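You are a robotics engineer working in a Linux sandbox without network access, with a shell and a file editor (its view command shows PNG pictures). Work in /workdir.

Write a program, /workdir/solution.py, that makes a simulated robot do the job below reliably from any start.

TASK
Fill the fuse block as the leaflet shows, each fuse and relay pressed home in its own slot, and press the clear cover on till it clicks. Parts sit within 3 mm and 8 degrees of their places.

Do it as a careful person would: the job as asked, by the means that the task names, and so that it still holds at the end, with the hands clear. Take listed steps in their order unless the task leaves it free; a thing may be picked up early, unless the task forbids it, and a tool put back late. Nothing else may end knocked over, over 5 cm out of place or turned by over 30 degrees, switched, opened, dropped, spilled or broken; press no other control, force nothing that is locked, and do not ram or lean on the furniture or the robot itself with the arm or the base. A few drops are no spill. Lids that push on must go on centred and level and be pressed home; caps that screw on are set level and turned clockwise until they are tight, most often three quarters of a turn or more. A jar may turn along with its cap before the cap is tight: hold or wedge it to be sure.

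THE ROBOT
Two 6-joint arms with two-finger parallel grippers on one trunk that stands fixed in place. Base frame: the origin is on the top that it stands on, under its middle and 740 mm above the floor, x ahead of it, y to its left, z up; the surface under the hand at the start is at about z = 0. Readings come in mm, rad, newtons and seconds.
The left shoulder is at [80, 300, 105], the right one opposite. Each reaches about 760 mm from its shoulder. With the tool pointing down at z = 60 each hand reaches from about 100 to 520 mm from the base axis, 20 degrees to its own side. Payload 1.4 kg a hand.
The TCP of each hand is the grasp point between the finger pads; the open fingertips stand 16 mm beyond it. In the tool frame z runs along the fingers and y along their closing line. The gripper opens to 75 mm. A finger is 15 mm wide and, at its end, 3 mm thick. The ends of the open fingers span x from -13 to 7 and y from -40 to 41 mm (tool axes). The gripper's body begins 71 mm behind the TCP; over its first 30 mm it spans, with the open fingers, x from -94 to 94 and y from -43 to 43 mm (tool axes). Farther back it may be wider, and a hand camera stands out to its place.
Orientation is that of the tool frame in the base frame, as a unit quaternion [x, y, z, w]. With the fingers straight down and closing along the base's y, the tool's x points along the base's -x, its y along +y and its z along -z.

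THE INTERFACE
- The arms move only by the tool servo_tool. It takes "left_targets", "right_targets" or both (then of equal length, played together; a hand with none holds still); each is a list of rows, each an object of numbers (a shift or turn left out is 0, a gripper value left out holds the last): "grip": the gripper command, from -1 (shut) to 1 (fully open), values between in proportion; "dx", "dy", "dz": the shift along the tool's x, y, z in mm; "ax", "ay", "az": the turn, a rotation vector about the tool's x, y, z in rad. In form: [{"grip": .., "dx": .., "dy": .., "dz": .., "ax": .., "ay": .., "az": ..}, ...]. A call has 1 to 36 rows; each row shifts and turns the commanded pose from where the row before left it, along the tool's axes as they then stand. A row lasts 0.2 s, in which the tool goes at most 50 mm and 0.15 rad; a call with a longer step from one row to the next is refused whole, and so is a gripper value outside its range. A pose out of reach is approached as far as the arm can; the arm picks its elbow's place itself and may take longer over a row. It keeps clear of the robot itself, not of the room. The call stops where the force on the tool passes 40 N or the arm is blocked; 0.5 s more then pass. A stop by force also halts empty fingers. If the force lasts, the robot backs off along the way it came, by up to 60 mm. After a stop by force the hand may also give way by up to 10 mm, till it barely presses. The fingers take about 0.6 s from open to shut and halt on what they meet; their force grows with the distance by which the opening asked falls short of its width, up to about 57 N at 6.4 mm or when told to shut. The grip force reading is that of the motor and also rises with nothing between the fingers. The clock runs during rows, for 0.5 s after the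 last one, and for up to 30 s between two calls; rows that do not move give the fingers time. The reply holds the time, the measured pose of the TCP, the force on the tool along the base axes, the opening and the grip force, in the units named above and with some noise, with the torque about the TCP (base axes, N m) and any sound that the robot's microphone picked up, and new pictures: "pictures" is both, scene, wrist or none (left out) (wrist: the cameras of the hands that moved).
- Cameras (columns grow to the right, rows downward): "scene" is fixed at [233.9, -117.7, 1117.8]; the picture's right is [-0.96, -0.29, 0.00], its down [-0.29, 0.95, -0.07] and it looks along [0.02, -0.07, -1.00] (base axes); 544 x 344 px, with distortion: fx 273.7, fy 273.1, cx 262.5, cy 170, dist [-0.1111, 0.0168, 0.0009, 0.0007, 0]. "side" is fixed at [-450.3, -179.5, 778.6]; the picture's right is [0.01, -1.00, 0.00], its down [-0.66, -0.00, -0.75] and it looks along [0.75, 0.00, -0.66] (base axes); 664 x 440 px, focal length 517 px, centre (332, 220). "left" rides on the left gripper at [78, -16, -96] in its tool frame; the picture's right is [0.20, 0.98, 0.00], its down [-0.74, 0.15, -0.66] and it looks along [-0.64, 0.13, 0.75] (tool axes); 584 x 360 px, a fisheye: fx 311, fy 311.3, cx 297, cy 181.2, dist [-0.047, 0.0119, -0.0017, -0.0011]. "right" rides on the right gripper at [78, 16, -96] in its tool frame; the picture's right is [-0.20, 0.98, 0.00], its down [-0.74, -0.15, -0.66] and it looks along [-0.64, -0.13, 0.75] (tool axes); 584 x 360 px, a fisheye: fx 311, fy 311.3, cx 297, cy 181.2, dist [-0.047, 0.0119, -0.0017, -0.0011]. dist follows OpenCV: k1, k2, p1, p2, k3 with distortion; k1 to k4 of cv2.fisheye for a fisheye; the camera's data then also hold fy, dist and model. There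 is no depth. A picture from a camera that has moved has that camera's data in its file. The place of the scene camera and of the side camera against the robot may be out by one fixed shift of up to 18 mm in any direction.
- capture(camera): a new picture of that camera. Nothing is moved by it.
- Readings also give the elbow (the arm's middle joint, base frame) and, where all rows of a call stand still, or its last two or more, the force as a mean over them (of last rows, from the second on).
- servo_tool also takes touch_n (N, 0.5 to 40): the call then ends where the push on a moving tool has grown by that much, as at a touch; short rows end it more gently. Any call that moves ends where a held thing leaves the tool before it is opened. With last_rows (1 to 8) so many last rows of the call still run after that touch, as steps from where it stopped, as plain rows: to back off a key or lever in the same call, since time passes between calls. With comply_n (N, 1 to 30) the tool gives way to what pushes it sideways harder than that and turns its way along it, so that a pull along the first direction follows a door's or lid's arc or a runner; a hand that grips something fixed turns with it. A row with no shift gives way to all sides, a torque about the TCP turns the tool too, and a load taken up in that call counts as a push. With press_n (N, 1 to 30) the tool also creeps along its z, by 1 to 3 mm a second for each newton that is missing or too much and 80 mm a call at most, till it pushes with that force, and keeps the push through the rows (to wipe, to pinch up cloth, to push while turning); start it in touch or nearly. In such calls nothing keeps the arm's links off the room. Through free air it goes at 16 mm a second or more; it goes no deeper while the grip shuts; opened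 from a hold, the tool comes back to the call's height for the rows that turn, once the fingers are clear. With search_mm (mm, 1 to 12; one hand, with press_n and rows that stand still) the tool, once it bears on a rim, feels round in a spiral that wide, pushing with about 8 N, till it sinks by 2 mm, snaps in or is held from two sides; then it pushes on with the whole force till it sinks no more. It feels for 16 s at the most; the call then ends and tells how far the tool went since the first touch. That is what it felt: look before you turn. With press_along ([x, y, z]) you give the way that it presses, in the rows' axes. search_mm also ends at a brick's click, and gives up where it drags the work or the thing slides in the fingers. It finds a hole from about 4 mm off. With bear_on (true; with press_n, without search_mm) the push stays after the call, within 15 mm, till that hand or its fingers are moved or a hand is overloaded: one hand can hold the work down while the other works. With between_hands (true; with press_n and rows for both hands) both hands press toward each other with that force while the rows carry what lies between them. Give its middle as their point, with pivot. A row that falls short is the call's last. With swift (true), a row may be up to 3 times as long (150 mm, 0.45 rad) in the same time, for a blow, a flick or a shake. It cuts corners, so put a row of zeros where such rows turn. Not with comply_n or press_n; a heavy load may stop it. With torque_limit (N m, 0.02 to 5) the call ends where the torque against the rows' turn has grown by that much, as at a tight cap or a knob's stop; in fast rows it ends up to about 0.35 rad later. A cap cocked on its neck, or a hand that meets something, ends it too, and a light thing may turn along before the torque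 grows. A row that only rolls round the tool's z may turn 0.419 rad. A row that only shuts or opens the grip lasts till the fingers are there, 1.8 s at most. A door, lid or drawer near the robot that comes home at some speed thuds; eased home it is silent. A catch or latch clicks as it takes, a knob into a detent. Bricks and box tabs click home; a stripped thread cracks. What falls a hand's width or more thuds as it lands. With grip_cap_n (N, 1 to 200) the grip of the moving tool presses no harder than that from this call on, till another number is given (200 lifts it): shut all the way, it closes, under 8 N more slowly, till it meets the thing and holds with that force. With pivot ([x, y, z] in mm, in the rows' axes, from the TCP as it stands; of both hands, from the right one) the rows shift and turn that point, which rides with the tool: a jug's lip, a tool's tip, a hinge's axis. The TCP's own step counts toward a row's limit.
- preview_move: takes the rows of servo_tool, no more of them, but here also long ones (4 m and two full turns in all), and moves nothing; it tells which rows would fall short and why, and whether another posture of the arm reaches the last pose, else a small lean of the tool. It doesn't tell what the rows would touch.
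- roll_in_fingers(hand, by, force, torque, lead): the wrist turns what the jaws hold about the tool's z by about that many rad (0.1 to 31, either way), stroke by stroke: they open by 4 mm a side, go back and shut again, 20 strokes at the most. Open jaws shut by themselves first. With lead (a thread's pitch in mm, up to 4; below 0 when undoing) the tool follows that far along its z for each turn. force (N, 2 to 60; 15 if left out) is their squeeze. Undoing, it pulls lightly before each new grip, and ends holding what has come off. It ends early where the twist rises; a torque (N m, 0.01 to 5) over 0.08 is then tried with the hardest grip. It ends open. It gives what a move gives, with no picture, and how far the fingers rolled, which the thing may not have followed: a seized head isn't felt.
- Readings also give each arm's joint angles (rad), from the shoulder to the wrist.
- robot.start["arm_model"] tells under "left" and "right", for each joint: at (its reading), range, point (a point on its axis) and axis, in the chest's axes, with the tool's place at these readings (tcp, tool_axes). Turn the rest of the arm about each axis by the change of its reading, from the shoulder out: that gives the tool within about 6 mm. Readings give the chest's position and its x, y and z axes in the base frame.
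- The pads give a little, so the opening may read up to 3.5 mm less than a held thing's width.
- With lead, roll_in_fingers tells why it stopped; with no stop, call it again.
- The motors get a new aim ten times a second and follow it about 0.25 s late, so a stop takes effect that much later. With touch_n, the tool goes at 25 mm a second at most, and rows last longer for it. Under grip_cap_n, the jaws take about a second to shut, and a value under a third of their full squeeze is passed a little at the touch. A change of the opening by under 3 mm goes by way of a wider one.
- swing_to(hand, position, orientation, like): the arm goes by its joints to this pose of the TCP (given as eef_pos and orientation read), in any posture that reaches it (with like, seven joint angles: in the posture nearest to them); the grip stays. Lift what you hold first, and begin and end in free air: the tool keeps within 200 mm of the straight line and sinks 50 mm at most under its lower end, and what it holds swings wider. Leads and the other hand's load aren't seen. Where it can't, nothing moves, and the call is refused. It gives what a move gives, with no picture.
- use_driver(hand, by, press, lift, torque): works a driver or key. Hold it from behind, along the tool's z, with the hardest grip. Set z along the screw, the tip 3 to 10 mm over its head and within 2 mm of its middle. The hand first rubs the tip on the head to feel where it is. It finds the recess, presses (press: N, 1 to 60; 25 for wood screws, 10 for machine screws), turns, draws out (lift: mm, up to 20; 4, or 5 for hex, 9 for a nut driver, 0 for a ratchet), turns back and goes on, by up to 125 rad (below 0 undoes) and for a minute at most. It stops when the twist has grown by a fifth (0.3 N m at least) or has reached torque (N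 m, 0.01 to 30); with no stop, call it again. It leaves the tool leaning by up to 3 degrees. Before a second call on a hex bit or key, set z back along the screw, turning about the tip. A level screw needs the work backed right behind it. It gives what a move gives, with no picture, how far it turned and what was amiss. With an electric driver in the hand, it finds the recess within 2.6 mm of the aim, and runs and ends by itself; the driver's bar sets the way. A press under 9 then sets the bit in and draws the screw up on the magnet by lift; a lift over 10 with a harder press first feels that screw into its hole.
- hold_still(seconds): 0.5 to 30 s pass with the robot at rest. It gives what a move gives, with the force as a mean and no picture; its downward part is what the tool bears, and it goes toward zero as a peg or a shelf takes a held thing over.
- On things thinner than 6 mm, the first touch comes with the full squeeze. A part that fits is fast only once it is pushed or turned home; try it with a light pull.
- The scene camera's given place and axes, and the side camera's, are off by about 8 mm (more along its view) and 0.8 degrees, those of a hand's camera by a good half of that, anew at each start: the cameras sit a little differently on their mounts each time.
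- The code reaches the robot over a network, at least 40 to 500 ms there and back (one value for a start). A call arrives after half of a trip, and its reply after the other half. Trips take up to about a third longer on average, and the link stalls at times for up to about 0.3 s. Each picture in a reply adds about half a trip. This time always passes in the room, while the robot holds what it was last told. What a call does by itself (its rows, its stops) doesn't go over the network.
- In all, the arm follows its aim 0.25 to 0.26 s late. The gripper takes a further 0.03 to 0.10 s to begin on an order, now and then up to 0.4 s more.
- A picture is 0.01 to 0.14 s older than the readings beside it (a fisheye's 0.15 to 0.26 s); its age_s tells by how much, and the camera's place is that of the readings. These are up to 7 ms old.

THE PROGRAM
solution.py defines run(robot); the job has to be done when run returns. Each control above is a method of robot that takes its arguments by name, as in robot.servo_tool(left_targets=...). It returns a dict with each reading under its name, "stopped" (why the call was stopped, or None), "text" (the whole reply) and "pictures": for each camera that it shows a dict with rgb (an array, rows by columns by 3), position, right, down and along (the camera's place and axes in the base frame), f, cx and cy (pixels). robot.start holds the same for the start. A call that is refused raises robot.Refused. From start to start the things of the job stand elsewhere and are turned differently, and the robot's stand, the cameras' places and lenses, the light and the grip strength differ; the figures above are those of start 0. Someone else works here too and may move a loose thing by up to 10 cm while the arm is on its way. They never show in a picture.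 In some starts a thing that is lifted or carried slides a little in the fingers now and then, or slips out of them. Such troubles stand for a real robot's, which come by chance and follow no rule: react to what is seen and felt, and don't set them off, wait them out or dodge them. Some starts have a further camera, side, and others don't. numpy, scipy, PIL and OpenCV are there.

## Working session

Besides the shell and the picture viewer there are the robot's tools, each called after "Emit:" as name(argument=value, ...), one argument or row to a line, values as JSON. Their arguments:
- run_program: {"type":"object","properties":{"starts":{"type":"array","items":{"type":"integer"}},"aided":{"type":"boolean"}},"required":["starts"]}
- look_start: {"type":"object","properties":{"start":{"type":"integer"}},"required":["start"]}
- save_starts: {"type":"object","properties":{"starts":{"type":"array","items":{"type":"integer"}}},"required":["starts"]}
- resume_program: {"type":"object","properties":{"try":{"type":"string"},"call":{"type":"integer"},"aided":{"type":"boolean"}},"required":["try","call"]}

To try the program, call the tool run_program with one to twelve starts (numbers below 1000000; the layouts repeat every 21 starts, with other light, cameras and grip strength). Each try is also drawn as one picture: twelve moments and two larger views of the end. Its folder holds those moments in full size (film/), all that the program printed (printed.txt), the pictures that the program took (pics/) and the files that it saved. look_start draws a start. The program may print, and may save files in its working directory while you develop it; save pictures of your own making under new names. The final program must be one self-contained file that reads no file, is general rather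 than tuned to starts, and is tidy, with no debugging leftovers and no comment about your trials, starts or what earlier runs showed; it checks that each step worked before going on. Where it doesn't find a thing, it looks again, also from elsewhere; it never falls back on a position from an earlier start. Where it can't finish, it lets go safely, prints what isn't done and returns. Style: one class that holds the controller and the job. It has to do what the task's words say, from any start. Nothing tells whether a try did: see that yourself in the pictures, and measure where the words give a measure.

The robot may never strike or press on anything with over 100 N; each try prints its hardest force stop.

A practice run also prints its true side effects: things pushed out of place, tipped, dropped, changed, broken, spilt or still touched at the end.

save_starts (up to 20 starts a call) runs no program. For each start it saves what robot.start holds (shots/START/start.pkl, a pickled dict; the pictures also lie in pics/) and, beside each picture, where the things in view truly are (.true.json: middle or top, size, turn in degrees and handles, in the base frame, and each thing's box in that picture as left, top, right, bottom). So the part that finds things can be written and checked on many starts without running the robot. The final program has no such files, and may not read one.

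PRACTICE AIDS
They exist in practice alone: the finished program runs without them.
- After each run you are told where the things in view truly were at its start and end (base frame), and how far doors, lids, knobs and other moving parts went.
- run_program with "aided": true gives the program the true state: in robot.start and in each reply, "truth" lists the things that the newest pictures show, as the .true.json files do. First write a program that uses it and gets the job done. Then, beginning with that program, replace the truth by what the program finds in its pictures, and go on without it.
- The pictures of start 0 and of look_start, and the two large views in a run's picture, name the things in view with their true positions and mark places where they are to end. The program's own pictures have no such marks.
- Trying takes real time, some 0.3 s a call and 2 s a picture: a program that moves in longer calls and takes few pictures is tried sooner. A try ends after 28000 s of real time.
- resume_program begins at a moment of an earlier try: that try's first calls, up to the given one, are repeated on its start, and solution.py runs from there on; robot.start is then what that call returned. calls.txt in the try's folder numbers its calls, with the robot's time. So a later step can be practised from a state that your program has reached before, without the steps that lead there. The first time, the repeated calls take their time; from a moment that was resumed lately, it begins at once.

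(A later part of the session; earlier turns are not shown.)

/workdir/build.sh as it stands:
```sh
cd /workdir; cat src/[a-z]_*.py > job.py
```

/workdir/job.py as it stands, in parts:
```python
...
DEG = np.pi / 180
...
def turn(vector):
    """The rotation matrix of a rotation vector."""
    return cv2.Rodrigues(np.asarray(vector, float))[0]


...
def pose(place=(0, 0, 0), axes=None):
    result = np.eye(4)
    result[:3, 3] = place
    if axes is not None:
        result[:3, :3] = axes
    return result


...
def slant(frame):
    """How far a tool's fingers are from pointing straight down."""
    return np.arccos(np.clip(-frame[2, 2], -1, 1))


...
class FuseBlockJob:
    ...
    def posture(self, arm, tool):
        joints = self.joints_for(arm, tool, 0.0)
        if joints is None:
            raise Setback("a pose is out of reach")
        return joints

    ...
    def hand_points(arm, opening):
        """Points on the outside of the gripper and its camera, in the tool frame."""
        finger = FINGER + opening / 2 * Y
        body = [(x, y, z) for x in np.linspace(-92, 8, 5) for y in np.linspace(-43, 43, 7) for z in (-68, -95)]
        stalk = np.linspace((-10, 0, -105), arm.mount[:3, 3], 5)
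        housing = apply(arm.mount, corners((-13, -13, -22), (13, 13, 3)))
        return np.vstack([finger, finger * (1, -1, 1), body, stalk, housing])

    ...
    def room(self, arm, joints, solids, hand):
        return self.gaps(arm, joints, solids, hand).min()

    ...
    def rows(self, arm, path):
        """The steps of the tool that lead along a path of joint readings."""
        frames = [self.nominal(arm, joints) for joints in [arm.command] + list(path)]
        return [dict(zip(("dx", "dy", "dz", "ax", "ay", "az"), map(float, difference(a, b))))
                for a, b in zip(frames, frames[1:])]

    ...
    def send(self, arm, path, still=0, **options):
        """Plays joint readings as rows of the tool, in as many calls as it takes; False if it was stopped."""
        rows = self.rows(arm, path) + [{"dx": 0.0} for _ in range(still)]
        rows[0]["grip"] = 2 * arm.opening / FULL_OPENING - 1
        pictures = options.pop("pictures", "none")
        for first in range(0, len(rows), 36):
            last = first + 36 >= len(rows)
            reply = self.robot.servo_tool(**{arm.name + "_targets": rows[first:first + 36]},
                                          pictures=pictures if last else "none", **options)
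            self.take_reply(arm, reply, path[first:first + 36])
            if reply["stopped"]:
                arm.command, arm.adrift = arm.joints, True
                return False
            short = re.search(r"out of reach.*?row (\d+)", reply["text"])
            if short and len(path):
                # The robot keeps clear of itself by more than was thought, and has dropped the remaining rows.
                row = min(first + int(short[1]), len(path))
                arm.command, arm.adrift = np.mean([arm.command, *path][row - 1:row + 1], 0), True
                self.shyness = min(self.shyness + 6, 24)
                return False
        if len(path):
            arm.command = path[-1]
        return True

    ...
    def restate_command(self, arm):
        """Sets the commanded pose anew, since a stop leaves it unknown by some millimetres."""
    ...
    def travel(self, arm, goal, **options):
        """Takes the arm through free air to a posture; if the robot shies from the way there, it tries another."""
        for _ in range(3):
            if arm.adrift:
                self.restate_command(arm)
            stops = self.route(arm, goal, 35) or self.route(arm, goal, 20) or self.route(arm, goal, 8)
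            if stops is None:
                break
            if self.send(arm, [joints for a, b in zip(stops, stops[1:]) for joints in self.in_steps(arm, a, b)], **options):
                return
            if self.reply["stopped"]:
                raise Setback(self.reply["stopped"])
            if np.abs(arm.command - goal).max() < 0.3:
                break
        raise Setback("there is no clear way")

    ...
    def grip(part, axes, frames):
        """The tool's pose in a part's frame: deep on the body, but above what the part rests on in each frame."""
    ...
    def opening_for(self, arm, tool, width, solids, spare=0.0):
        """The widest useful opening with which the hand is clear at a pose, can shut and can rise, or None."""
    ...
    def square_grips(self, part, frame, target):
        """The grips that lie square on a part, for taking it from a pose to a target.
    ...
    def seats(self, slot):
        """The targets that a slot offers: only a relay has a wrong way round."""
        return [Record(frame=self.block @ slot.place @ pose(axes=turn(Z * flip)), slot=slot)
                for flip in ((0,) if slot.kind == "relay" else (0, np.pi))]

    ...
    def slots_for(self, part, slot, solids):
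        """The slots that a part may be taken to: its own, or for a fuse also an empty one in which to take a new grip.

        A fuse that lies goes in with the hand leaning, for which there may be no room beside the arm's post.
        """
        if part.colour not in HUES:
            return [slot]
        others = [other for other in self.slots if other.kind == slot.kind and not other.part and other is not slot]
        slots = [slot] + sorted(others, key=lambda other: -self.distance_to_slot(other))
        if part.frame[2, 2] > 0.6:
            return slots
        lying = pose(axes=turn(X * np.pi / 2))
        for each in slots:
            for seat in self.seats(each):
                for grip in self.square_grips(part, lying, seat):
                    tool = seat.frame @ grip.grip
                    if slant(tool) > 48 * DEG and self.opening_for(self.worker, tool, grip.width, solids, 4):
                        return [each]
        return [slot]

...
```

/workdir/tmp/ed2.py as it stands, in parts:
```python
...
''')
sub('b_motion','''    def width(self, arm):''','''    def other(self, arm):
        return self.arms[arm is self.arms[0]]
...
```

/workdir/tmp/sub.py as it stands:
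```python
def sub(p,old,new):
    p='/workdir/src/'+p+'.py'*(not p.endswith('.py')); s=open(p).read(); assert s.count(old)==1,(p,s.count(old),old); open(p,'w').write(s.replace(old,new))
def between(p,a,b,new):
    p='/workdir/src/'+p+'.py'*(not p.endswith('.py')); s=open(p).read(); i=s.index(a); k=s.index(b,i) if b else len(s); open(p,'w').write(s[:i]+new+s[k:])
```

```bash
cd /workdir; cat > tmp/p1.py <<'EOF'
from sub import *
sub('g_plan','self.opening_for(self.worker, tool, grip.width, solids, 4):','self.opening_for(self.worker, tool, grip.width, solids, 8):')
sub('b_motion','''            if short and len(path):
                # The robot keeps clear of itself by more than was thought, and has dropped the remaining rows.
''','''            arm.adrift |= bool(short)
            if short and len(path):
                # The robot keeps clear of itself by more than was thought, and has dropped the remaining rows.
''')
sub('b_motion','''arm.command, arm.adrift = np.mean([arm.command, *path][row - 1:row + 1], 0), True''','''arm.command = np.mean([arm.command, *path][row - 1:row + 1], 0)''')
sub('b_motion','''            if arm.adrift:
                self.restate_command(arm)''','''            if arm.adrift or np.abs(arm.command - arm.joints).max() > 0.045:
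                self.restate_command(arm)''')
EOF
cd tmp; python3 p1.py; cd ..; sh build.sh; cd tmp; cp plan_after.txt plan_before.txt; timeout 550 python3 t_plan2.py $(seq 0 20) > plan_after.txt 2>&1; diff <(sed 's/ [0-9]*$//' plan_before.txt) <(sed 's/ [0-9]*$//' plan_after.txt); cd ..; sed -n '/RECOVER 160/,/MOVE n 292/p' runs/048_start85/out.txt | grep -v -E "T-me|worths|confirm|peak|miss|scan" | cut -c1-220
```

```text
3c3
< 2 d251 sy+0:x35/33T,x0/0F,x40/50S-70,x0/0 sr-70:z17/15F,x40/50 mg+58:x15/15F,x40/50 mo+0:x35v/35F,x45/45 mg-58:x5/5F,x40/50 rw-58:--
---
> 2 d251 sy+0:x35/33T,x0/0F,x40/50S-70,x0/0 sr-70:z17/15F,x40/50 mg+58:x15/15F,x40/50S-58,x0/0 mo+0:x35v/35F,x40/50S-58,x0/0 mg-58:x5/5F,x40/50 rw-58:--
6c6
< 5 d253 sr+70:x35v/35S-70,x0/0 sb-35:Hx5/5T,x0/0F,x40/50 sr-70:z20/20F,x40/50 mg+58:z40v/40F,x40/50 mo+0:x17/5F,x40/50 mg-58:x5/5F,x40/50
---
> 5 d253 sr+70:x35v/35S-70,x0/0 sb-35:Hx5/5T,x0/0F,x40/50 sr-70:z20/20F,x40/50 mg+58:z40v/40F,x40/50S-58,x0/0 mo+0:x17/5F,x40/50 mg-58:x5/5F,x40/50
11c11
< 10 d324 mg-58:x0/0F,x40/50 mo+0:x0/0F,x45/45 mg+58:z20/20T,x35/55 rg+0:x25/25 cb+0:y50v/50F,y0/0
---
> 10 d324 mg-58:x0/0F,x40/50 mo+0:x0/0F,x40/50S+58,x0/0 mg+58:z20/20T,x35/55 rg+0:x25/25 cb+0:y50v/50F,y0/0
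16c16
< 15 d331 sy+0:-- sr+70:x20/20F,x40/50 mg-58:x10/10F,x40/50 mo+0:x12/10F,x40/50 mg+58:x35/55 rg+0:y40v/40 rg+58:y5/5T,x0/0 cb+0:y60v/60F,y10/10
---
> 15 d331 sy+0:-- sr+70:x20/20F,x40/50S+0,x0/0 mg-58:x10/10F,x40/50 mo+0:x12/10F,x40/50 mg+58:x35/55 rg+0:y40v/40 rg+58:y5/5T,x0/0 cb+0:y60v/60F,y10/10
20c20
< 19 d229 mg+58:~x5/5F,[c1.3 o14]x40/50S-58,x0/0 mo+0:x0/0F,x40/50 mg-58:x0/0F,x40/50 rg+0:x25/55T,y0/0
---
> 19 d229 mg+58:~x5/5F,[c1.1 o14]x40/50S+0,x0/0 mo+0:x0/0F,x40/50 mg-58:x0/0F,x40/50 rg+0:x25/55T,y0/0
RECOVER 160 the arm was stopped on its way w 18.60 False
      ! 161 420  ["right hand out of reach, approached as far as the arm can: row 1 (row 1: the arm would meet the robot's body; short by 8.0 mm and 0.0 rad)"] w 18.60
FIND AGAIN 161 blue small
   parts rg[-54, 122] rg[136, 113] rw[372, 49] mg[-170, 148]/90 mg[-59, -152]/90 mo[-285, 122]/90 sr[-199, -128] cb[286, 176]
SURVEY 178 455
      resolve small red True [0.89 0.45 0.57 1.1  0.66 0.   0.28 0.95] True
      resolve small blue True [ 0.62  0.34  0.84 -2.53  0.6   0.    0.3   0.13] True
   parts rg[-54, 122] rg[136, 113] rw[372, 49] mg[-170, 148]/90 mg[-59, -152]/90 mo[-285, 122]/90 sr[-199, -128] sb[102, -125] cb[286, 176]
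MOVE n 232 t 605 blue small at [ 102. -125.  -31.] right  y 30 30 open 10.10 19.10 HOME [-35. -41.   0.]
      closed 3.90 [-0.93  0.3   0.05]
      press 12.00 True False [1.7 2.1 9.5]
      press 20.00 False False [-1.2 -0.1  3.3]
      ! 258 664  ['heard: snap'] w 0.20
      press 12.00 True True [ 1.7  1.1 15.1]
   HOME 667
MOVE n 260 t 667 red small at [-199. -128.  -31.] right  x 0 0 open 33.10 33.10 HOME [-70. -41.   0.]
      closed 17.90 [ 0.19 -0.31 -0.67]
      ! 276 704  ['heard: snap'] w 17.90
      press 12.00 True True [ 0.5  0.4 11.3]
   HOME 711
MOVE n 280 t 711 green maxi at [-170.  148.  -40.] right  x 5 5 open 43.20 43.20 to [-9. 28.  4.]
      closed 27.80 [-0.24  0.25  0.  ]
MOVE n 292 t 738 green maxi at [-1. 34.  4.] right  x 40 50 open 43.20 43.20 HOME [-58. -10.   0.]
```

```bash
cd /workdir; cat > tmp/p1.py <<'EOF'
from sub import *
between('g_plan','        lying = pose(axes=turn(X * np.pi / 2))','    def distance_to_slot','''        arm, lying = self.worker, pose(axes=turn(X * np.pi / 2))
        for each in slots:
            for seat in self.seats(each):
                for grip in self.square_grips(part, lying, seat):
                    tool = seat.frame @ grip.grip
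                    clear = slant(tool) > 48 * DEG and self.opening_for(arm, tool, grip.width, solids, 4)
                    if clear and self.room(arm, self.posture(arm, tool), [], self.hand_points(arm, clear)) > 20:
                        return [each]
        return [slot]

''')
EOF
cd tmp; python3 p1.py; cd ..; sh build.sh; cd tmp; timeout 550 python3 t_plan2.py $(seq 0 20) > plan_after.txt 2>&1; diff <(sed 's/ [0-9]*$//' plan_before.txt) <(sed 's/ [0-9]*$//' plan_after.txt)
```

```text
3c3
< 2 d251 sy+0:x35/33T,x0/0F,x40/50S-70,x0/0 sr-70:z17/15F,x40/50 mg+58:x15/15F,x40/50 mo+0:x35v/35F,x45/45 mg-58:x5/5F,x40/50 rw-58:--
---
> 2 d251 sy+0:x35/33T,x0/0F,x40/50S-70,x0/0 sr-70:z17/15F,x40/50 mg+58:x15/15F,x40/50S-58,x0/0 mo+0:x35v/35F,x45/45 mg-58:x5/5F,x40/50 rw-58:--
6c6
< 5 d253 sr+70:x35v/35S-70,x0/0 sb-35:Hx5/5T,x0/0F,x40/50 sr-70:z20/20F,x40/50 mg+58:z40v/40F,x40/50 mo+0:x17/5F,x40/50 mg-58:x5/5F,x40/50
---
> 5 d253 sr+70:x35v/35S-70,x0/0 sb-35:Hx5/5T,x0/0F,x40/50 sr-70:z20/20F,x40/50 mg+58:z40v/40F,x40/50S-58,x0/0 mo+0:x17/5F,x40/50 mg-58:x5/5F,x40/50
13c13
< 12 d274 sy+0:z10/10F,x45/45 sr-70:~x30v/30F,[c6.8 o14]x40/50 mg+58:z30v/30F,x45/45 mo+0:x0/0F,x35/55 mg-58:x0/0F,x40/50 rg+0:y0/0T,y35/45T,x5/5 cb+0:y25/25
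---
> 12 d274 sy+0:z10/10F,x45/45S-70,x0/0 sr-70:~x30v/30F,[c6.8 o14]x40/50 mg+58:z30v/30F,x45/45 mo+0:x0/0F,x35/55 mg-58:x0/0F,x40/50 rg+0:y0/0T,y35/45T,x5/5 cb+0:y25/25
```

```bash
cd /workdir; cat src/c_calib.py src/d_scene.py
```

```text
    # ---- Pictures ----

    @staticmethod
    def make_view(picture):
        left, _, right = np.linalg.svd(np.stack([picture[key] for key in ("right", "down", "along")], 1))
        rgb = np.asarray(picture["rgb"], np.float32)
        return Record(rgb=rgb, grey=cv2.cvtColor(rgb, cv2.COLOR_RGB2GRAY),
                      pose=pose(picture["position"], left @ right),
                      focal=np.array([picture["f"], picture.get("fy", picture["f"])]),
                      centre=np.array([picture["cx"], picture["cy"]]),
                      dist=np.r_[picture.get("dist", ()), np.zeros(5)], fisheye=picture.get("model") == "fisheye",
                      arm=None, free=np.ones(rgb.shape[:2], np.float32), paints={}, maps={})

    def look(self, arm):
        """A view from a hand's camera, taken at rest, with its true pose and the gripper masked out."""
        self.send(arm, [], still=1, pictures="wrist")
        view = self.make_view(self.reply["pictures"][arm.name])
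        view.arm, view.joints, view.opening = arm, arm.joints, self.width(arm)
        view.pose = self.camera(arm, view.joints)
        self.mask_gripper(view)
        self.balance(view, self.block)
        return view

    def mask_gripper(self, view):
        arm = view.arm
        camera = arm.mount @ nudge(arm.mount_error)
        hidden = np.zeros(view.grey.shape, np.uint8)
        pieces = [np.array([(x, side * (view.opening / 2 + y), z) for z, back, thickness in pair
                            for x in (back, FINGER_FRONT) for y in (-0.5, thickness)])
                  for side in (-1, 1) for pair in zip(FINGER_PROFILE, FINGER_PROFILE[1:])]
        pieces += [corners((-98, y, -95), (9, y + 13, -55)) for y in range(-65, 65, 13)]
        for piece in pieces:
            cv2.fillConvexPoly(hidden, cv2.convexHull(np.round(project(view, piece, camera)).astype(np.int32)), 1)
        reach = 3 if arm.calibrated else 41
        lit = cv2.circle(np.zeros_like(hidden), np.round(view.centre).astype(int), round(view.focal[0]), 1, -1)
        view.free = (lit > cv2.dilate(hidden, np.ones((reach, reach), np.uint8))).astype(np.float32)

    def viewpoint(self, arm, target, distance, axes, up=0.25):
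        """The posture that shows a target from a distance, `up` rad from the picture's middle, or None."""
        sight = axes @ arm.mount[:3, :3] @ (0, -np.sin(up), np.cos(up))
        joints = self.joints_for(arm, pose(target - distance * sight - axes @ arm.mount[:3, 3], axes), 0.06)
        if joints is None or sight[2] > -0.4:
            return None
        hand = np.vstack([self.hand_points(arm, FULL_OPENING), arm.load])
        return joints if self.room(arm, joints, self.furniture(), hand) > (12 if arm.calibrated else 35) else None

    # ---- The block, and calibrating the arms on it ----

    @staticmethod
    def draw_face():
        """The block's face as its sockets are printed, and the patches of it that can be matched."""
        points = grid(MAP_SIZE, 4 * MAP_SCALE)
        face, patches = np.full(points.shape[:2], 22, np.float32), []

        def paint(x, y, width, depth, grey):
            face[np.ix_(np.abs(points[:, 0, 1] - y) < depth / 2, np.abs(points[0, :, 0] - x) < width / 2)] = grey

        for kind, _, x, y in PLAN:
            (width, depth), slots = SOCKETS[kind]
            paint(x, y, width, depth, 60)
            for dx, dy, wide, deep in slots:
                paint(x + dx, y + dy, wide + 2.4, deep + 2.4, 130)
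                paint(x + dx, y + dy, wide, deep, 19)
            if kind == "relay":
                paint(x, y - 14.4, 22.2, 2.2, 175)
            patches.append((x, y + 1.5, width + 6, depth + 3))
        face = cv2.resize(face, None, fx=0.25, fy=0.25, interpolation=cv2.INTER_AREA)
        return cv2.GaussianBlur(face, (0, 0), 1.5), patches

    def learn_labels(self, views):
        """Adds the printed labels to the face, so that it is known with the sockets filled."""
        points = apply(self.block, grid(MAP_SIZE, MAP_SCALE))
        total, weights = self.face * 1e-9, 1e-9
        for view in views:
            pixels = project(view, points, self.block @ view.in_block)
            sight = apply(self.block, view.in_block[:3, 3]) - points
            distance = np.linalg.norm(sight, axis=-1)
            weight = (sample(view.free, pixels) > 0.999) * (sight[..., 2] / distance * (150 / distance) ** 2) ** 3
            total, weights = total + weight * sample(view.grey, pixels), weights + weight
        self.face = (total / weights).astype(np.float32)
        self.face_patches += [(x + dx, y - SOCKETS[kind][0][1] / 2 - 4.7, 15, 9)
                              for kind, _, x, y in PLAN for dx in (-7.5, 7.5)]

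    def search_block(self, view, middle, reach, yaws):
        """Score and pose of the best match of the whole block within reach of a place."""
        scale = 0.5
        points = grid(PLATE_SIZE, scale)
        template = np.zeros(points.shape[:2], np.float32)
        inside = (np.abs(points[..., :2]) < np.array(FACE_SIZE) / 2).all(-1)
        face = cv2.GaussianBlur(self.face, (0, 0), 4)
        template[inside] = sample(face, (points[inside][:, :2] + np.array(MAP_SIZE) / 2) * MAP_SCALE)
        for kind, _, x, y in PLAN:
            template[(np.abs(points[..., :2] - (x, y - SOCKETS[kind][0][1] / 2 - 5, )) < (13, 2.5)).all(-1)] = 100
        template[~inside] = 80
        template = cv2.GaussianBlur(template, (0, 0), 1)[4:-4, 13:-13]
        area = grid(np.array(template.shape[::-1]) / scale + 2 * reach, scale)
        best = (-1.0, None)
        for yaw in yaws:
            frame = pose((*middle[:2], FACE_Z), turn(Z * yaw))
            pixels = project(view, apply(frame, area))
            image, free = sample(view.rgb, pixels).min(-1), sample(view.free, pixels)
            level = np.percentile(image[free > 0.5], 60) if free.max() > 0.5 else 1
            image = np.where(free > 0.5, np.minimum(image, 1.3 * level), 0.5 * level).astype(np.float32)
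            score, offset = best_match(cv2.GaussianBlur(image, (0, 0), 0.7), template)
            if score > best[0]:
                best = (score, frame @ pose((*offset / scale, 0)))
        return best

    def match_patch(self, view, camera, patch, reach):
        """How well a patch of the face shows near its place, for a camera's pose in the block's frame, and its pixel."""
        middle = np.r_[patch[:2], 0]
        points = grid(patch[2:], MAP_SCALE) + middle
        template = sample(self.face, (points[..., :2] + np.array(MAP_SIZE) / 2) * MAP_SCALE - 0.5)
        window = grid((np.array(template.shape[::-1]) + 2 * round(reach * MAP_SCALE)) / MAP_SCALE, MAP_SCALE)
        score, offset = best_match(sample(view.grey, project(view, window + middle, camera)), template)
        shift = np.r_[offset / MAP_SCALE, 0]
        free = sample(view.free, project(view, points[::3, ::3] + shift, camera)).min() > 0.5
        return score * free, project(view, middle + shift, camera)

    def sight_block(self, view, block, reaches, doubt):
        """Fits the camera's pose in the block's frame to the printed face; False if too little of it shows.

        doubt tells by how many mm the camera may be from where it is thought to be.
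        """
        camera = thought = inverse(block) @ view.pose
        usual = doubt * np.repeat((1, 0.005), 3)
        for reach in reaches:
            points, pixels = [], []
            for patch in self.face_patches:
                score, pixel = self.match_patch(view, camera, patch, reach)
                if score > 0.7:
                    points.append((*patch[:2], 0))
                    pixels.append(pixel)
            if len(points) < 4 or np.linalg.svd(points - np.mean(points, 0))[1][1] < min(doubt - 5, 15):
                return False

            def misses(values):
                return np.r_[(project(view, points, thought @ nudge(values)) - pixels).ravel(), 0.2 * values / usual]

            fit = least_squares(misses, difference(thought, camera), loss="cauchy", f_scale=0.5, x_scale=usual)
            camera = thought @ nudge(fit.x)
        if np.median(np.abs(fit.fun[:-6])) > 0.3:
            return False
        view.patches = len(points)
        view.in_block, view.spread = camera, 0.2 ** 2 * np.linalg.inv(fit.jac.T @ fit.jac)
        return True

    def seen_block(self, view, block):
        """The block's pose as a view shows it, which takes up what the calibration missed; else the pose given."""
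        return view.pose @ inverse(view.in_block) if self.sight_block(view, block, (5, 1.5), 1.5) else block

    def find_fingertips(self, arm):
        """The open fingertips, in the tool frame and as pixels: their edges are in all the sightings."""
        lens, camera = arm.sightings[0], arm.mount @ nudge(arm.mount_error)
        slope = [np.linalg.norm(np.gradient(view.rgb, axis=(0, 1)), axis=(0, 3)) for view in arm.sightings]
        image = np.mean([np.sqrt(each) for each in slope], 0) ** 2
        tips = []
        for side in (-1, 1):
            mark = np.array([FINGER_FRONT, side * FULL_OPENING / 2, 16])
            pixel = project(lens, mark, camera)
            outline = np.array([(x, side * (FULL_OPENING / 2 + y), z) for z, back, thickness in FINGER_PROFILE[:4]
                                for x in (back, FINGER_FRONT) for y in (0, thickness - 1)])
            hull = cv2.convexHull(np.round((project(lens, outline, camera) - pixel + (20, 10)) * 4 - 0.5).astype(np.int32))
            template = cv2.polylines(np.zeros((160, 160), np.float32), [hull], True, 1.0, 3)
            template = cv2.GaussianBlur(cv2.resize(template, (40, 40), interpolation=cv2.INTER_AREA), (0, 0), 0.9)
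            window = sample(image, pixel + (0, 10) + grid((110, 110), 1)[..., :2])
            score, offset = best_match(window, template)
            if score > 0.5:
                tips.append((mark, pixel + offset))
        return tips

    def adjust(self, arm, tips=()):
        """Fits the arm's stand, joint zeros and camera mount to its sightings; the worker also places the block."""
        block, leads = self.block, arm is self.worker
        usual = np.r_[np.array([100, 100, 0.2]) * (1 if leads else 1e-6), np.array([0.4, 0.7, 0.7, 1.5, 1.5, 2.5]) * DEG,
                      np.full(3, 4.0), np.full(3, 0.6 * DEG), np.full(2, 1e-4 if leads else 12), 3, DEG, DEG]
        weights = []
        for view in arm.sightings:
            here = self.camera(arm, view.joints)
            play = slopes(lambda joints: difference(here, self.camera(arm, joints)), view.joints)
            play = play * DEG * np.array([0.06, 0.04, 0.04, 0.06, 0.05, 0.06])
            weights.append(np.linalg.cholesky(np.linalg.inv(view.spread + play @ play.T)).T)

        def misses(scaled):
            place, arm.offsets, arm.mount_error, arm.stand_error = np.split(scaled * usual, (3, 9, 15))
            self.block = block @ pose((*place[:2], 0), turn(Z * place[2]))
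            arm.stand = pose(arm.base) @ nudge(np.r_[arm.stand_error, 0])
            result = [weight @ difference(self.camera(arm, view.joints), self.block @ view.in_block)
                      for view, weight in zip(arm.sightings, weights)]
            result += [(project(arm.sightings[0], mark, arm.mount @ nudge(arm.mount_error)) - pixel) / 0.5
                       for mark, pixel in tips]
            return np.concatenate(result + [scaled])

        start = np.r_[np.zeros(3), arm.offsets, arm.mount_error, arm.stand_error] / usual
        fit = least_squares(misses, start, loss="soft_l1", f_scale=2.0, max_nfev=30)
        return np.sqrt(np.mean(misses(fit.x) ** 2))

    def calibration_posture(self, arm, used):
        """The posture showing the block that differs most from those used so far."""
        options = []
        outward = heading(self.block[:3, 3] - arm.base)
        for _ in range(1500):
            axes = downward(outward + self.random.uniform(-2.0, 2.0), self.random.uniform(-0.5, 0.7),
                            self.random.uniform(-0.7, 0.7))
            joints = self.viewpoint(arm, self.block[:3, 3], self.random.uniform(170, 330), axes, 0.3)
            if joints is not None and apply(inverse(self.block), self.camera(arm, joints)[:3, 3])[2] > 120:
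                options.append(joints)
            if len(options) == 40:
                break
        if not options:
            raise Setback("the %s hand cannot look at the block" % arm.name)
        if not used:
            return min(options, key=lambda joints: self.camera(arm, joints)[2, 2] + abs(joints[5]) / 3)
        return max(options, key=lambda joints: np.linalg.norm((used - joints) * (2, 2, 2, 2, 1.5, 0.8), axis=1).min())

    def calibrate(self, arm, wanted=10):
        """Looks at the block from many sides, to learn where the hand truly is for what its joints read."""
        self.set_opening(arm, FULL_OPENING)
        used = []
        for _ in range(3 * wanted):
            used.append(self.calibration_posture(arm, used))
            try:
                self.travel(arm, used[-1], still=1)
            except Setback:
                continue
            view = self.look(arm)
            yaw = heading(self.block[:, 0])
            wide = len(arm.sightings) < 2
            _, block = self.search_block(view, self.block[:3, 3], 70 if wide else 20,
                                         yaw + DEG * (np.arange(-9, 10, 1.5) if wide else np.arange(-2, 3, 2)))
            if not self.sight_block(view, block, (7, 7, 3, 1.5), 30) or view.patches < len(self.face_patches) / 3:
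                continue
            arm.sightings.append(view)
            tips = self.find_fingertips(arm) if len(arm.sightings) >= 4 else ()
            arm.calibrated = self.adjust(arm, tips) < 2 and len(tips) == 2
            if arm.calibrated and len(arm.sightings) >= wanted:
                return
        if not arm.calibrated:
            raise Setback("the %s hand could not be calibrated on the block" % arm.name)

    # ---- The table ----

    @staticmethod
    def balance(view, frame):
        """Adds to a view its colours as they would be with the mat at its usual green."""
        points = apply(frame, grid((900, 700), 0.1) * (1, 1, 0)) * (1, 1, 0)
        pixels = project(view, points)
        colours = sample(view.rgb, pixels)[sample(view.free, pixels) > 0.99]
        tints = np.log(colours[:, ::2] + 2) - np.log(colours[:, 1:2] + 2)
        green = (tints[:, 0] < -0.2) & (tints[:, 1] < -0.08) & (colours[:, 1] > 25)
        mat = np.median(colours[green], 0) if green.sum() > 30 else MAT
        view.colours = view.rgb * (MAT / mat).astype(np.float32)
        tint = np.log(view.colours[..., ::2] + 4) - np.log(view.colours[..., 1:2] + 4)
        view.off_mat = np.linalg.norm(tint - np.log((MAT[::2] + 4) / (MAT[1] + 4)), axis=-1).astype(np.float32)

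    def find_leaflet(self, views, middle, stages):
        """The middle of the leaflet's lower edge: where white board rises from the mat.

        Each stage gives the size of the area to search, the step and the turns to try.
        """
        images = [cv2.GaussianBlur(((view.off_mat > 0.2) * (view.colours.min(-1) > MAT[1]) * np.float32(1)
                                    - (view.off_mat < 0.15)) * view.free, (0, 0), 1) for view in views]
        slope, half = np.array([0, np.sin(LEAN), np.cos(LEAN)]), LEAFLET_SIZE[0] / 2
        row, column = np.linspace(-200, 200, 21)[:, None] * X, np.linspace(10, 130, 9)[:, None] * slope
        for size, step, yaws in stages:
            points = np.vstack([row + step * slope, column - (half - step) * X, column + (half - step) * X,
                                row - step * Y, column - (half + step) * X, column + (half + step) * X])
            signs, places, options = np.repeat((1, -1), len(points) // 2), grid(size, 1 / step).reshape(-1, 3), []
            for yaw in yaws:
                spots = apply(middle, places[:, None] + points @ turn(Z * yaw * DEG).T)
                scores = sum(sample(image, project(view, spots)) @ signs for view, image in zip(views, images))
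                options.append((scores.max(), yaw, places[scores.argmax()]))
            _, yaw, place = max(options, key=lambda option: option[0])
            middle = middle @ pose(place, turn(Z * yaw * DEG))
        return middle
```

```bash
cd /workdir; cat src/e_fit.py src/f_find.py
```

```text
    # ---- Fitting shapes to pictures ----

    @staticmethod
    def paint(view, colour):
        """How much each pixel of a balanced view has a colour, from 0 to 1."""
        if colour not in view.paints:
            hue, saturation, value = cv2.split(cv2.cvtColor(cv2.GaussianBlur(view.colours, (0, 0), 0.6), cv2.COLOR_RGB2HSV))
            if colour in HUES:
                off = np.abs((hue - HUES[colour] + 180) % 360 - 180)
                near = ramp(off, 30, 20) if colour in ("green", "blue") else ramp(off, 15, 10)
                least = {"red": 0.25, "blue": 0.25, "green": 0.35}.get(colour, 0.33)
                amount = near * ramp(saturation - 8 / (value + 1), least, least + 0.12)
            elif colour == "brass":
                amount = ramp(np.abs(hue - 45), 30, 20) * ramp(saturation, 0.2, 0.35)
            elif colour == "black":
                amount = ramp(value, 55, 35) * ramp(view.off_mat, 0.08, 0.2)
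            else:
                amount = ramp(view.off_mat, 0.1, 0.24) * ramp(saturation, 0.4, 0.3) * ramp(value, 25, 45)
            for old in list(view.paints)[:-1]:
                del view.paints[old]
            view.paints[colour] = amount.astype(np.float32)
        return view.paints[colour]

    def in_sight(self, view, points):
        """Which points are in the picture and not behind the gripper."""
        pixels = project(view, points)
        inside = ((pixels > 4) & (pixels < np.array(view.grey.shape[::-1]) - 5)).all(-1)
        if view.arm is None or not len(points):
            return inside
        eye = (view.arm.mount @ nudge(view.arm.mount_error))
        local = apply(eye @ inverse(view.pose), points)
        levels = np.r_[np.arange(17.0, -30, -1.5), np.arange(-30, -90, -5)]
        share = (levels - local[:, 2:]) / (eye[2, 3] - local[:, 2:] + 1e-9)
        x, y = (local[:, axis, None] + share * (eye[axis, 3] - local[:, axis, None]) for axis in (0, 1))
        z, back, thickness = np.array(FINGER_PROFILE[::-1]).T
        beside = np.abs(y) - view.opening / 2
        finger = (beside > -1) & (beside < np.interp(levels, z, thickness) + 1)
        blocked = (finger | (levels < -55) & (np.abs(y) < 66)) & (share > 0) & (share < 1)
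        return inside & ~(blocked & (x < FINGER_FRONT + 1) & (x > np.interp(levels, z, back) - 1)).any(1)

    def outline(self, view, shape, frame, blades=True):
        """The visible points on a shape's outline: their numbers, their pixels and the way outward from these."""
        eye = apply(inverse(frame), view.pose[:3, 3])
        facing = (shape.faces @ eye - (shape.faces * shape.points[:, None]).sum(-1)) > 0
        chosen = np.flatnonzero((facing[:, 0] != facing[:, 1]) & (shape.on_body | blades))
        chosen = chosen[~hidden_by(shape.boxes, shape.points[chosen], eye)]
        chosen = chosen[self.in_sight(view, apply(frame, shape.points[chosen]))]
        points = shape.points[chosen]
        pixels, along, out = project(view, apply(frame, [points, points + 0.1 * shape.ways[chosen],
                                                         points + 0.1 * shape.faces[chosen].sum(1)]))
        across = unit((along - pixels)[:, ::-1] * (1, -1))
        return chosen, pixels, across * np.sign(((out - pixels) * across).sum(1))[:, None]

    def find_edges(self, view, pixels, outward, reach, colour=None):
        """How far out from each pixel an edge lies, and how clear it is; with a colour, the edge of that colour."""
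        steps = np.arange(-reach - 2, reach + 2.1, 0.5)
        spots = pixels[:, None] + outward[:, None] * steps[:, None]
        if colour:
            total = np.cumsum(sample(self.paint(view, colour), spots), 1)
            scores = (2 * total[:, 4:-4] - total[:, :-8] - total[:, 8:]) / 4
        else:
            line = sample(view.colours, spots)
            scores = np.linalg.norm(line[:, 5:-3] - line[:, 3:-5], axis=-1) / 40
        steps, rows = steps[4:-4], np.arange(len(pixels))
        best = (scores * (1 - 0.4 * (steps / reach) ** 2))[:, 1:-1].argmax(1) + 1
        before, peak, after = (scores[rows, best + i] for i in (-1, 0, 1))
        fraction = np.clip((before - after) / np.minimum(2 * (before - 2 * peak + after), -1e-6), -1, 1)
        return steps[best] + 0.5 * fraction - 0.25 * bool(colour), ramp(peak, 0.12, 0.5) * (np.abs(fraction) < 1)

    def search_outline(self, view, shape, frame, shifts):
        """For each of many shifts of a shape, the share of its outline that lies on edges in a view."""
        chosen, _, outward = self.outline(view, shape, frame)
        pixels = project(view, apply(frame, shape.points[chosen]) + shifts[:, None])
        contrast = np.linalg.norm(sample(view.colours, pixels + outward) - sample(view.colours, pixels - outward), axis=-1)
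        return ramp(contrast, 5, 25).sum(1) / (len(chosen) + 3)

    def fit_shape(self, views, shape, frame, colour, prior, reaches=(6, 3, 0, 0, 0)):
        """Moves a shape until its outline lies on the edges in the views; gives its pose, its spread and the views.

        prior gives weighted misses for a pose. A reach in pixels seeks the colour's border, 0 any edge close by.
        All views but the last may shift a little, since the arm's pose is not known to the pixel.
        """
        given, count = views, max(len(views), 1)
        views = [Record(**vars(view)) for view in given]
        usual = np.r_[np.full(3, 10.0), np.ones(3), np.tile((1.0, 1.0, 0.4), count - 1), 0.01, 0.01, 0.4 if count > 1 else 0.12]
        for reach in reaches:
            rows, misses, weights = [], [], []
            for index, view in enumerate(views):
                chosen, pixels, outward = self.outline(view, shape, frame, blades=not reach)
                if not len(chosen):
                    continue
                miss, clear = self.find_edges(view, pixels, outward, reach or 2, colour if reach else None)
                points = shape.points[chosen]
                moved = project(view, apply(frame, points + 0.01 * np.eye(3)[:, None])) - pixels
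                shift = (moved * outward).sum(-1).T / 0.01
                own = np.kron(np.arange(count) == index, np.c_[outward, np.ones(len(chosen))])
                rows.append(np.hstack([shift, np.cross(points, shift), own]))
                misses.append(miss)
                weights.append(clear * np.where(shape.on_body[chosen], 1, 0.5))
            if not rows:
                return frame, np.diag(usual[:6] ** 2), views
            rows, misses, weights = np.vstack(rows), np.concatenate(misses), np.concatenate(weights)
            pull = slopes(lambda values: prior(frame @ nudge(values)), np.zeros(6))
            known = np.diag(usual ** -2)
            known[:6, :6] += pull.T @ pull
            shifts = np.ravel([(*(view.centre - first.centre), 0) for view, first in zip(views, given)])
            back = np.r_[pull.T @ prior(frame), shifts / usual[6:] ** 2]
            step, scale = np.zeros(len(usual)), 0.3 + 0.25 * reach
            for widening in (4, 2, 1, 1):
                trust = weights / (1 + ((misses - rows @ step) / (scale * widening)) ** 2) / (2 * scale) ** 2
                information = known + rows.T @ (rows * trust[:, None])
                step = np.linalg.solve(information, rows.T @ (trust * misses) - back)
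            frame = frame @ nudge(step)
            for view, shift in zip(views, step[6:].reshape(-1, 3)):
                view.centre = view.centre + shift[:2]
        return frame, np.linalg.inv(information)[:6, :6], views

    def agreement(self, views, shape, frame):
        """The shares of the body's outline and of the blades' outline that lie on edges in the views."""
        scores, on_body = [np.zeros(0)], [np.zeros(0, bool)]
        for view in views:
            chosen, pixels, outward = self.outline(view, shape, frame)
            if len(chosen):
                miss, clear = self.find_edges(view, pixels, outward, 2)
                scores.append(clear * ramp(np.abs(miss), 1.5, 0.5))
                on_body.append(shape.on_body[chosen])
        scores, on_body = np.concatenate(scores), np.concatenate(on_body)
        return tuple((scores[chosen].sum() + 0.6) / (chosen.sum() + 3) for chosen in (on_body, ~on_body))
    # ---- Looking for the things on the table ----

    def screens(self):
        """The frames and boxes that hide what lies behind them."""
        posts = [box((80, 80, 1200))] + [box((80, 80, 160), arm.base * (1, 1, 0)) for arm in self.arms]
        return [(self.block, [box((*BODY_SIZE, FACE_Z - 1), -FACE_Z * Z)]), (pose(), posts),
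                (self.leaflet @ pose(axes=turn(-X * LEAN)), [box((LEAFLET_SIZE[0], 4, LEAFLET_SIZE[1]), 2 * Y)])]

    def shows(self, view, points):
        """How well a view shows points, from 0 where they are hidden or far to 1."""
        sight = view.pose[:3, 3] - points
        distance = np.linalg.norm(sight, axis=1)
        worth = sample(view.free, project(view, points)) * ramp(distance, 750, 280) * ramp(sight[:, 2] / distance, 0.25, 0.7)
        for frame, boxes in self.screens():
            chosen, local = np.flatnonzero(worth), inverse(frame)
            worth[chosen] *= ~hidden_by(np.array(boxes), apply(local, points[chosen]), apply(local, view.pose[:3, 3]))
        return worth

    def look_at(self, targets, distances, merit):
        """Takes the view with the most merit among those that the busy arm can take of the targets, or None."""
        arm = self.busy
        options, trial = [], Record(**vars(arm.sightings[0]))
        self.set_opening(arm, FULL_OPENING)
        for attempt in range(1500):
            target = targets[self.random.integers(len(targets))]
            yaw = heading(target - arm.base) + self.random.uniform(-2.0, 2.0)
            axes = downward(yaw, self.random.uniform(-0.7, 0.7), self.random.uniform(-0.6, 0.6))
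            joints = self.viewpoint(arm, target, self.random.uniform(*distances) + attempt / 10, axes, self.random.uniform(0.1, 0.35))
            if joints is not None:
                trial.pose = self.camera(arm, joints)
                options.append((merit(trial) / (1 + 0.15 * np.abs(joints - arm.command).max()), joints))
            if len(options) == 60:
                break
        for worth, joints in sorted(options, key=lambda option: -option[0])[:3]:
            try:
                if worth > 0:
                    self.travel(arm, joints, still=1)
                    return self.look(arm)
            except Setback:
                continue
        return None

    def scan(self, views, points, most):
        """Adds views until the points have been shown well twice, as far as they can be."""
        lack = np.maximum(1.4 - sum(self.shows(view, points) for view in views), 0) * np.ones(len(points))
        for _ in range(most):
            if lack.sum() < 0.03 * len(points):
                break
            view = self.look_at(points[lack > 0], (250, 450),
                                lambda trial: np.minimum(self.shows(trial, points), lack).sum() - 0.015 * len(points))
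            if view is None:
                break
            views.append(view)
            lack = np.maximum(lack - self.shows(view, points), 0)
            self.trace('scan', lack.sum() / len(points))

    def table_points(self):
        """Points over the part of the table where loose things can lie."""
        points = apply(self.block, grid(SEARCH_SIZE, 1 / 35).reshape(-1, 3)) * (1, 1, 0) + 12 * Z
        behind = apply(inverse(self.leaflet), points)
        points = points[(np.abs(behind[:, 0]) > LEAFLET_SIZE[0] / 2) | (behind[:, 1] < 0)]
        points[(np.abs(apply(inverse(self.block), points)[:, :2]) < np.array(BODY_SIZE) / 2).all(1), 2] += FACE_Z
        solids = [solid(frame, *each) for frame, boxes in self.screens() for each in boxes]
        return points[(distance_to_solids(points, solids) > 5) & (points[:, 0] > -30)]

    @staticmethod
    def covered(view, things):
        """The pixels of a view that look onto any of the things, each being a frame with boxes."""
        size, eye = np.array(view.grey.shape[::-1]), view.pose[:3, 3]
        ways = rays(view, grid(size, 1 / 3)[..., :2] + (size - 1) / 2)
        hits = np.zeros(ways.shape[:2], np.float32)
        for frame, boxes in things:
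            local, boxes = inverse(frame), np.array(boxes)
            sight, reach = apply(frame, boxes.mean((0, 1))) - eye, np.linalg.norm(np.ptp(boxes, axis=(0, 1)))
            near = np.linalg.norm(np.cross(ways, sight), axis=-1) < reach
            hits[near] += hidden_by(boxes, apply(local, eye + 1500 * ways[near]), apply(local, eye))
        return cv2.resize(hits, size) > 0.1

    def unexplained(self, view, colour):
        """The pixels of a view where nothing that is known already could show a colour."""
        known = self.covered(view, self.screens()[-1:] + [(part.frame, part.shape.boxes + ((-1.5,) * 3, (1.5,) * 3))
                                                          for part in self.parts + [self.cover] if part and part.sure])
        if colour in HUES:
            return view.free * ~known
        things = [(pose(), [box((76, 206, 8), arm.base * (1, 1, 0)) for arm in self.arms] + [box((110, 110, 60))]),
                  (self.frames(view.arm, view.joints)[1], [box((110, 110, 340), -40 * Z)]),
                  (self.leaflet, [box((LEAFLET_SIZE[0], 180, 6), 90 * Y)]), self.screens()[1]]
        if colour == "black":
            return view.free * ~known * ~self.covered(view, things)
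        things += [(frame, [each + ((-2, -2, 0), (2, 2, 1))]) for frame, each in self.fixtures()]
        pale = cv2.morphologyEx(np.uint8(view.colours.min(-1) > 80), cv2.MORPH_OPEN, np.ones((7, 7), np.uint8)) > 0
        on_block = pale & self.covered(view, self.screens()[:1])
        return view.free * ~known * (on_block | ~self.covered(view, things))

    def evidence(self, views, colour, heights):
        """For each height, a map of the bench: how well the views agree that a colour is there."""
        points = apply(self.block, grid(BENCH_SIZE, 1 / CELL)) * (1, 1, 0)
        totals = np.zeros((2, len(heights), points[..., 0].size), np.float32)
        for view in views:
            unexplained, paint = self.unexplained(view, colour), self.paint(view, colour)
            images = unexplained * (cv2.dilate(paint, None) if colour in HUES else paint), unexplained
            for level, height in enumerate(heights):
                if height not in view.maps:
                    raised = points.reshape(-1, 3) + height * Z
                    weight = self.shows(view, raised).astype(np.float32)
                    chosen = np.flatnonzero(weight).astype(np.int32)
                    view.maps[height] = chosen, weight[chosen], project(view, raised[chosen]).astype(np.float32)
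                chosen, weight, pixels = view.maps[height]
                for total, image in zip(totals, images):
                    total[level, chosen] += weight * sample(image, pixels)
        return (totals[0] / (totals[1] + 0.15)).reshape(len(heights), *points.shape[:2])

    def find_patches(self, evidence, size, gap, count, least):
        """The scores and level poses of the best rectangles in a map that are clear a gap away from their rim."""
        points = grid((2 * CELL * int(max(size) * 0.72 / CELL + gap / CELL + 6) + CELL,) * 2, 1 / CELL)
        yaws = np.arange(0, np.pi, 6 / max(size)) if size[0] != size[1] else [0]
        scores = []
        for yaw in yaws:
            beyond = (np.abs(points @ turn(Z * yaw))[..., :2] - np.array(size) / 2).max(-1)
            inside, ring = ramp(beyond, CELL / 2, -CELL / 2), (beyond > gap) & (beyond < gap + 12)
            scores.append(cv2.filter2D(evidence, -1, inside / inside.sum() - ring / ring.sum()))
        best, scores, found = np.argmax(scores, 0), np.max(scores, 0), []
        places = grid(BENCH_SIZE, 1 / CELL) - FACE_Z * Z
        scores *= (np.abs(places[..., :2]) < np.array(SEARCH_SIZE) / 2 + 30).all(-1)
        while len(found) < count and scores.max() > least:
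            at = np.unravel_index(scores.argmax(), scores.shape)
            found.append((scores[at], self.block @ pose(places[at], turn(Z * yaws[best[at]]))))
            scores[np.linalg.norm(places - places[at], axis=-1) < max(size) + 8] = 0
        return found

    def best_views(self, views, points, count):
        """The views that show points best, from different sides."""
        middle, chosen = np.mean(points, 0), []
        sights = np.array([view.pose[:3, 3] - middle for view in views]).reshape(-1, 3)
        worth = np.array([self.shows(view, points).mean() ** 2 for view in views]) / np.linalg.norm(sights, axis=1) ** 2
        while len(chosen) < count and worth.max(initial=0) > 1e-7:
            chosen.append(views[worth.argmax()])
            worth *= np.minimum(np.linalg.norm(unit(sights) - unit(sights[worth.argmax()]), axis=1) / 0.6, 1) ** 2
        return chosen[::-1]

    def find_cover(self, views):
        """Finds the cover by its handle, which is higher where the cover has come to lie on something."""
        self.cover, heights, size = None, LID[2] + np.arange(0, 61, 12), BODIES["cover"]
        found = [(score - height / 400, shifted(frame, height * Z))
                 for height, level in zip(heights, self.evidence(views, "black", heights + 12))
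                 for score, frame in self.find_patches(level, size[:2], 8, 2, 0.4)]
        for _, frame in sorted(found, key=lambda each: -each[0])[:3]:
            cover = self.cover = self.make_part("cover", "black", frame)
            self.resolve_cover(cover, self.best_views(views, self.middle(cover)[None], 3))
            if cover.sure and cover.flat and not self.slots[-1].tries or self.examine(cover, views):
                return
        self.cover = None

    def resolve_cover(self, cover, views):
        """Finds the cover's pose from views of its rough place, and how well it fits; the handle tells no roll."""
        shape, options = cover.shape, []
        for flat, height, doubt in ((True, LID[2], (0.004, 0.004, 0.5)), (False, cover.frame[2, 3], (0.15, 0.004, 15))):
            start = pose((*cover.frame[:2, 3], height), levelled(cover.frame[:3, :3]))
            frame, _, moved = self.fit_shape(views, shape, start, cover.colour,
                                             lambda new: (new[2, [0, 1, 3]] - (0, 0, height)) / doubt, (8, 5, 3, 0, 0))
            edges = self.agreement(moved, shape, frame)[0]
            self.trace('cover', frame[:3, 3], frame[2, :2] / DEG, edges)
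            options.append((edges if flat else (edges - 0.08) * (frame[2, 3] > LID[2] + 2), flat, frame))
        score, cover.flat, cover.frame = max(options, key=lambda option: option[0])
        cover.sure = score > 0.6
        return score

    def find_furnishings(self, views):
        """Finds the leaflet and the holders."""
        self.leaflet = self.find_leaflet(views, self.leaflet, [((160, 130), 8, range(-8, 9, 2)), ((24, 24), 3, np.arange(-2, 2.1, 0.5))])
        self.holders = []
        pale = self.evidence(views, "grey", [HOLDERS[0][2]])[0]
        for size in HOLDERS:
            for _, frame in self.find_patches(pale, size[:2], 2, 1, 0.55):
                shape = make_shape([box(size)], 6)
                frame = self.fit_shape(self.best_views(views, apply(frame, shape.corners[1::2]), 3), shape, frame, "grey",
                                       self.leaning_prior(shape, frame, True, 0.5), (8, 5, 3, 0, 0))[0]
                self.holders.append(Record(frame=frame, shape=shape))
                local = apply(inverse(frame) @ self.block, grid(BENCH_SIZE, 1 / CELL))[..., :2]
                pale[(np.abs(local) < np.array(size[:2]) / 2 + 6).all(-1)] = 0

    @staticmethod
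    def make_part(kind, colour, frame):
        return Record(kind=kind, colour=colour, shape=SHAPES[kind], frame=frame, sure=False, flat=True, home=False, carried=False,
                      failures=0)
```

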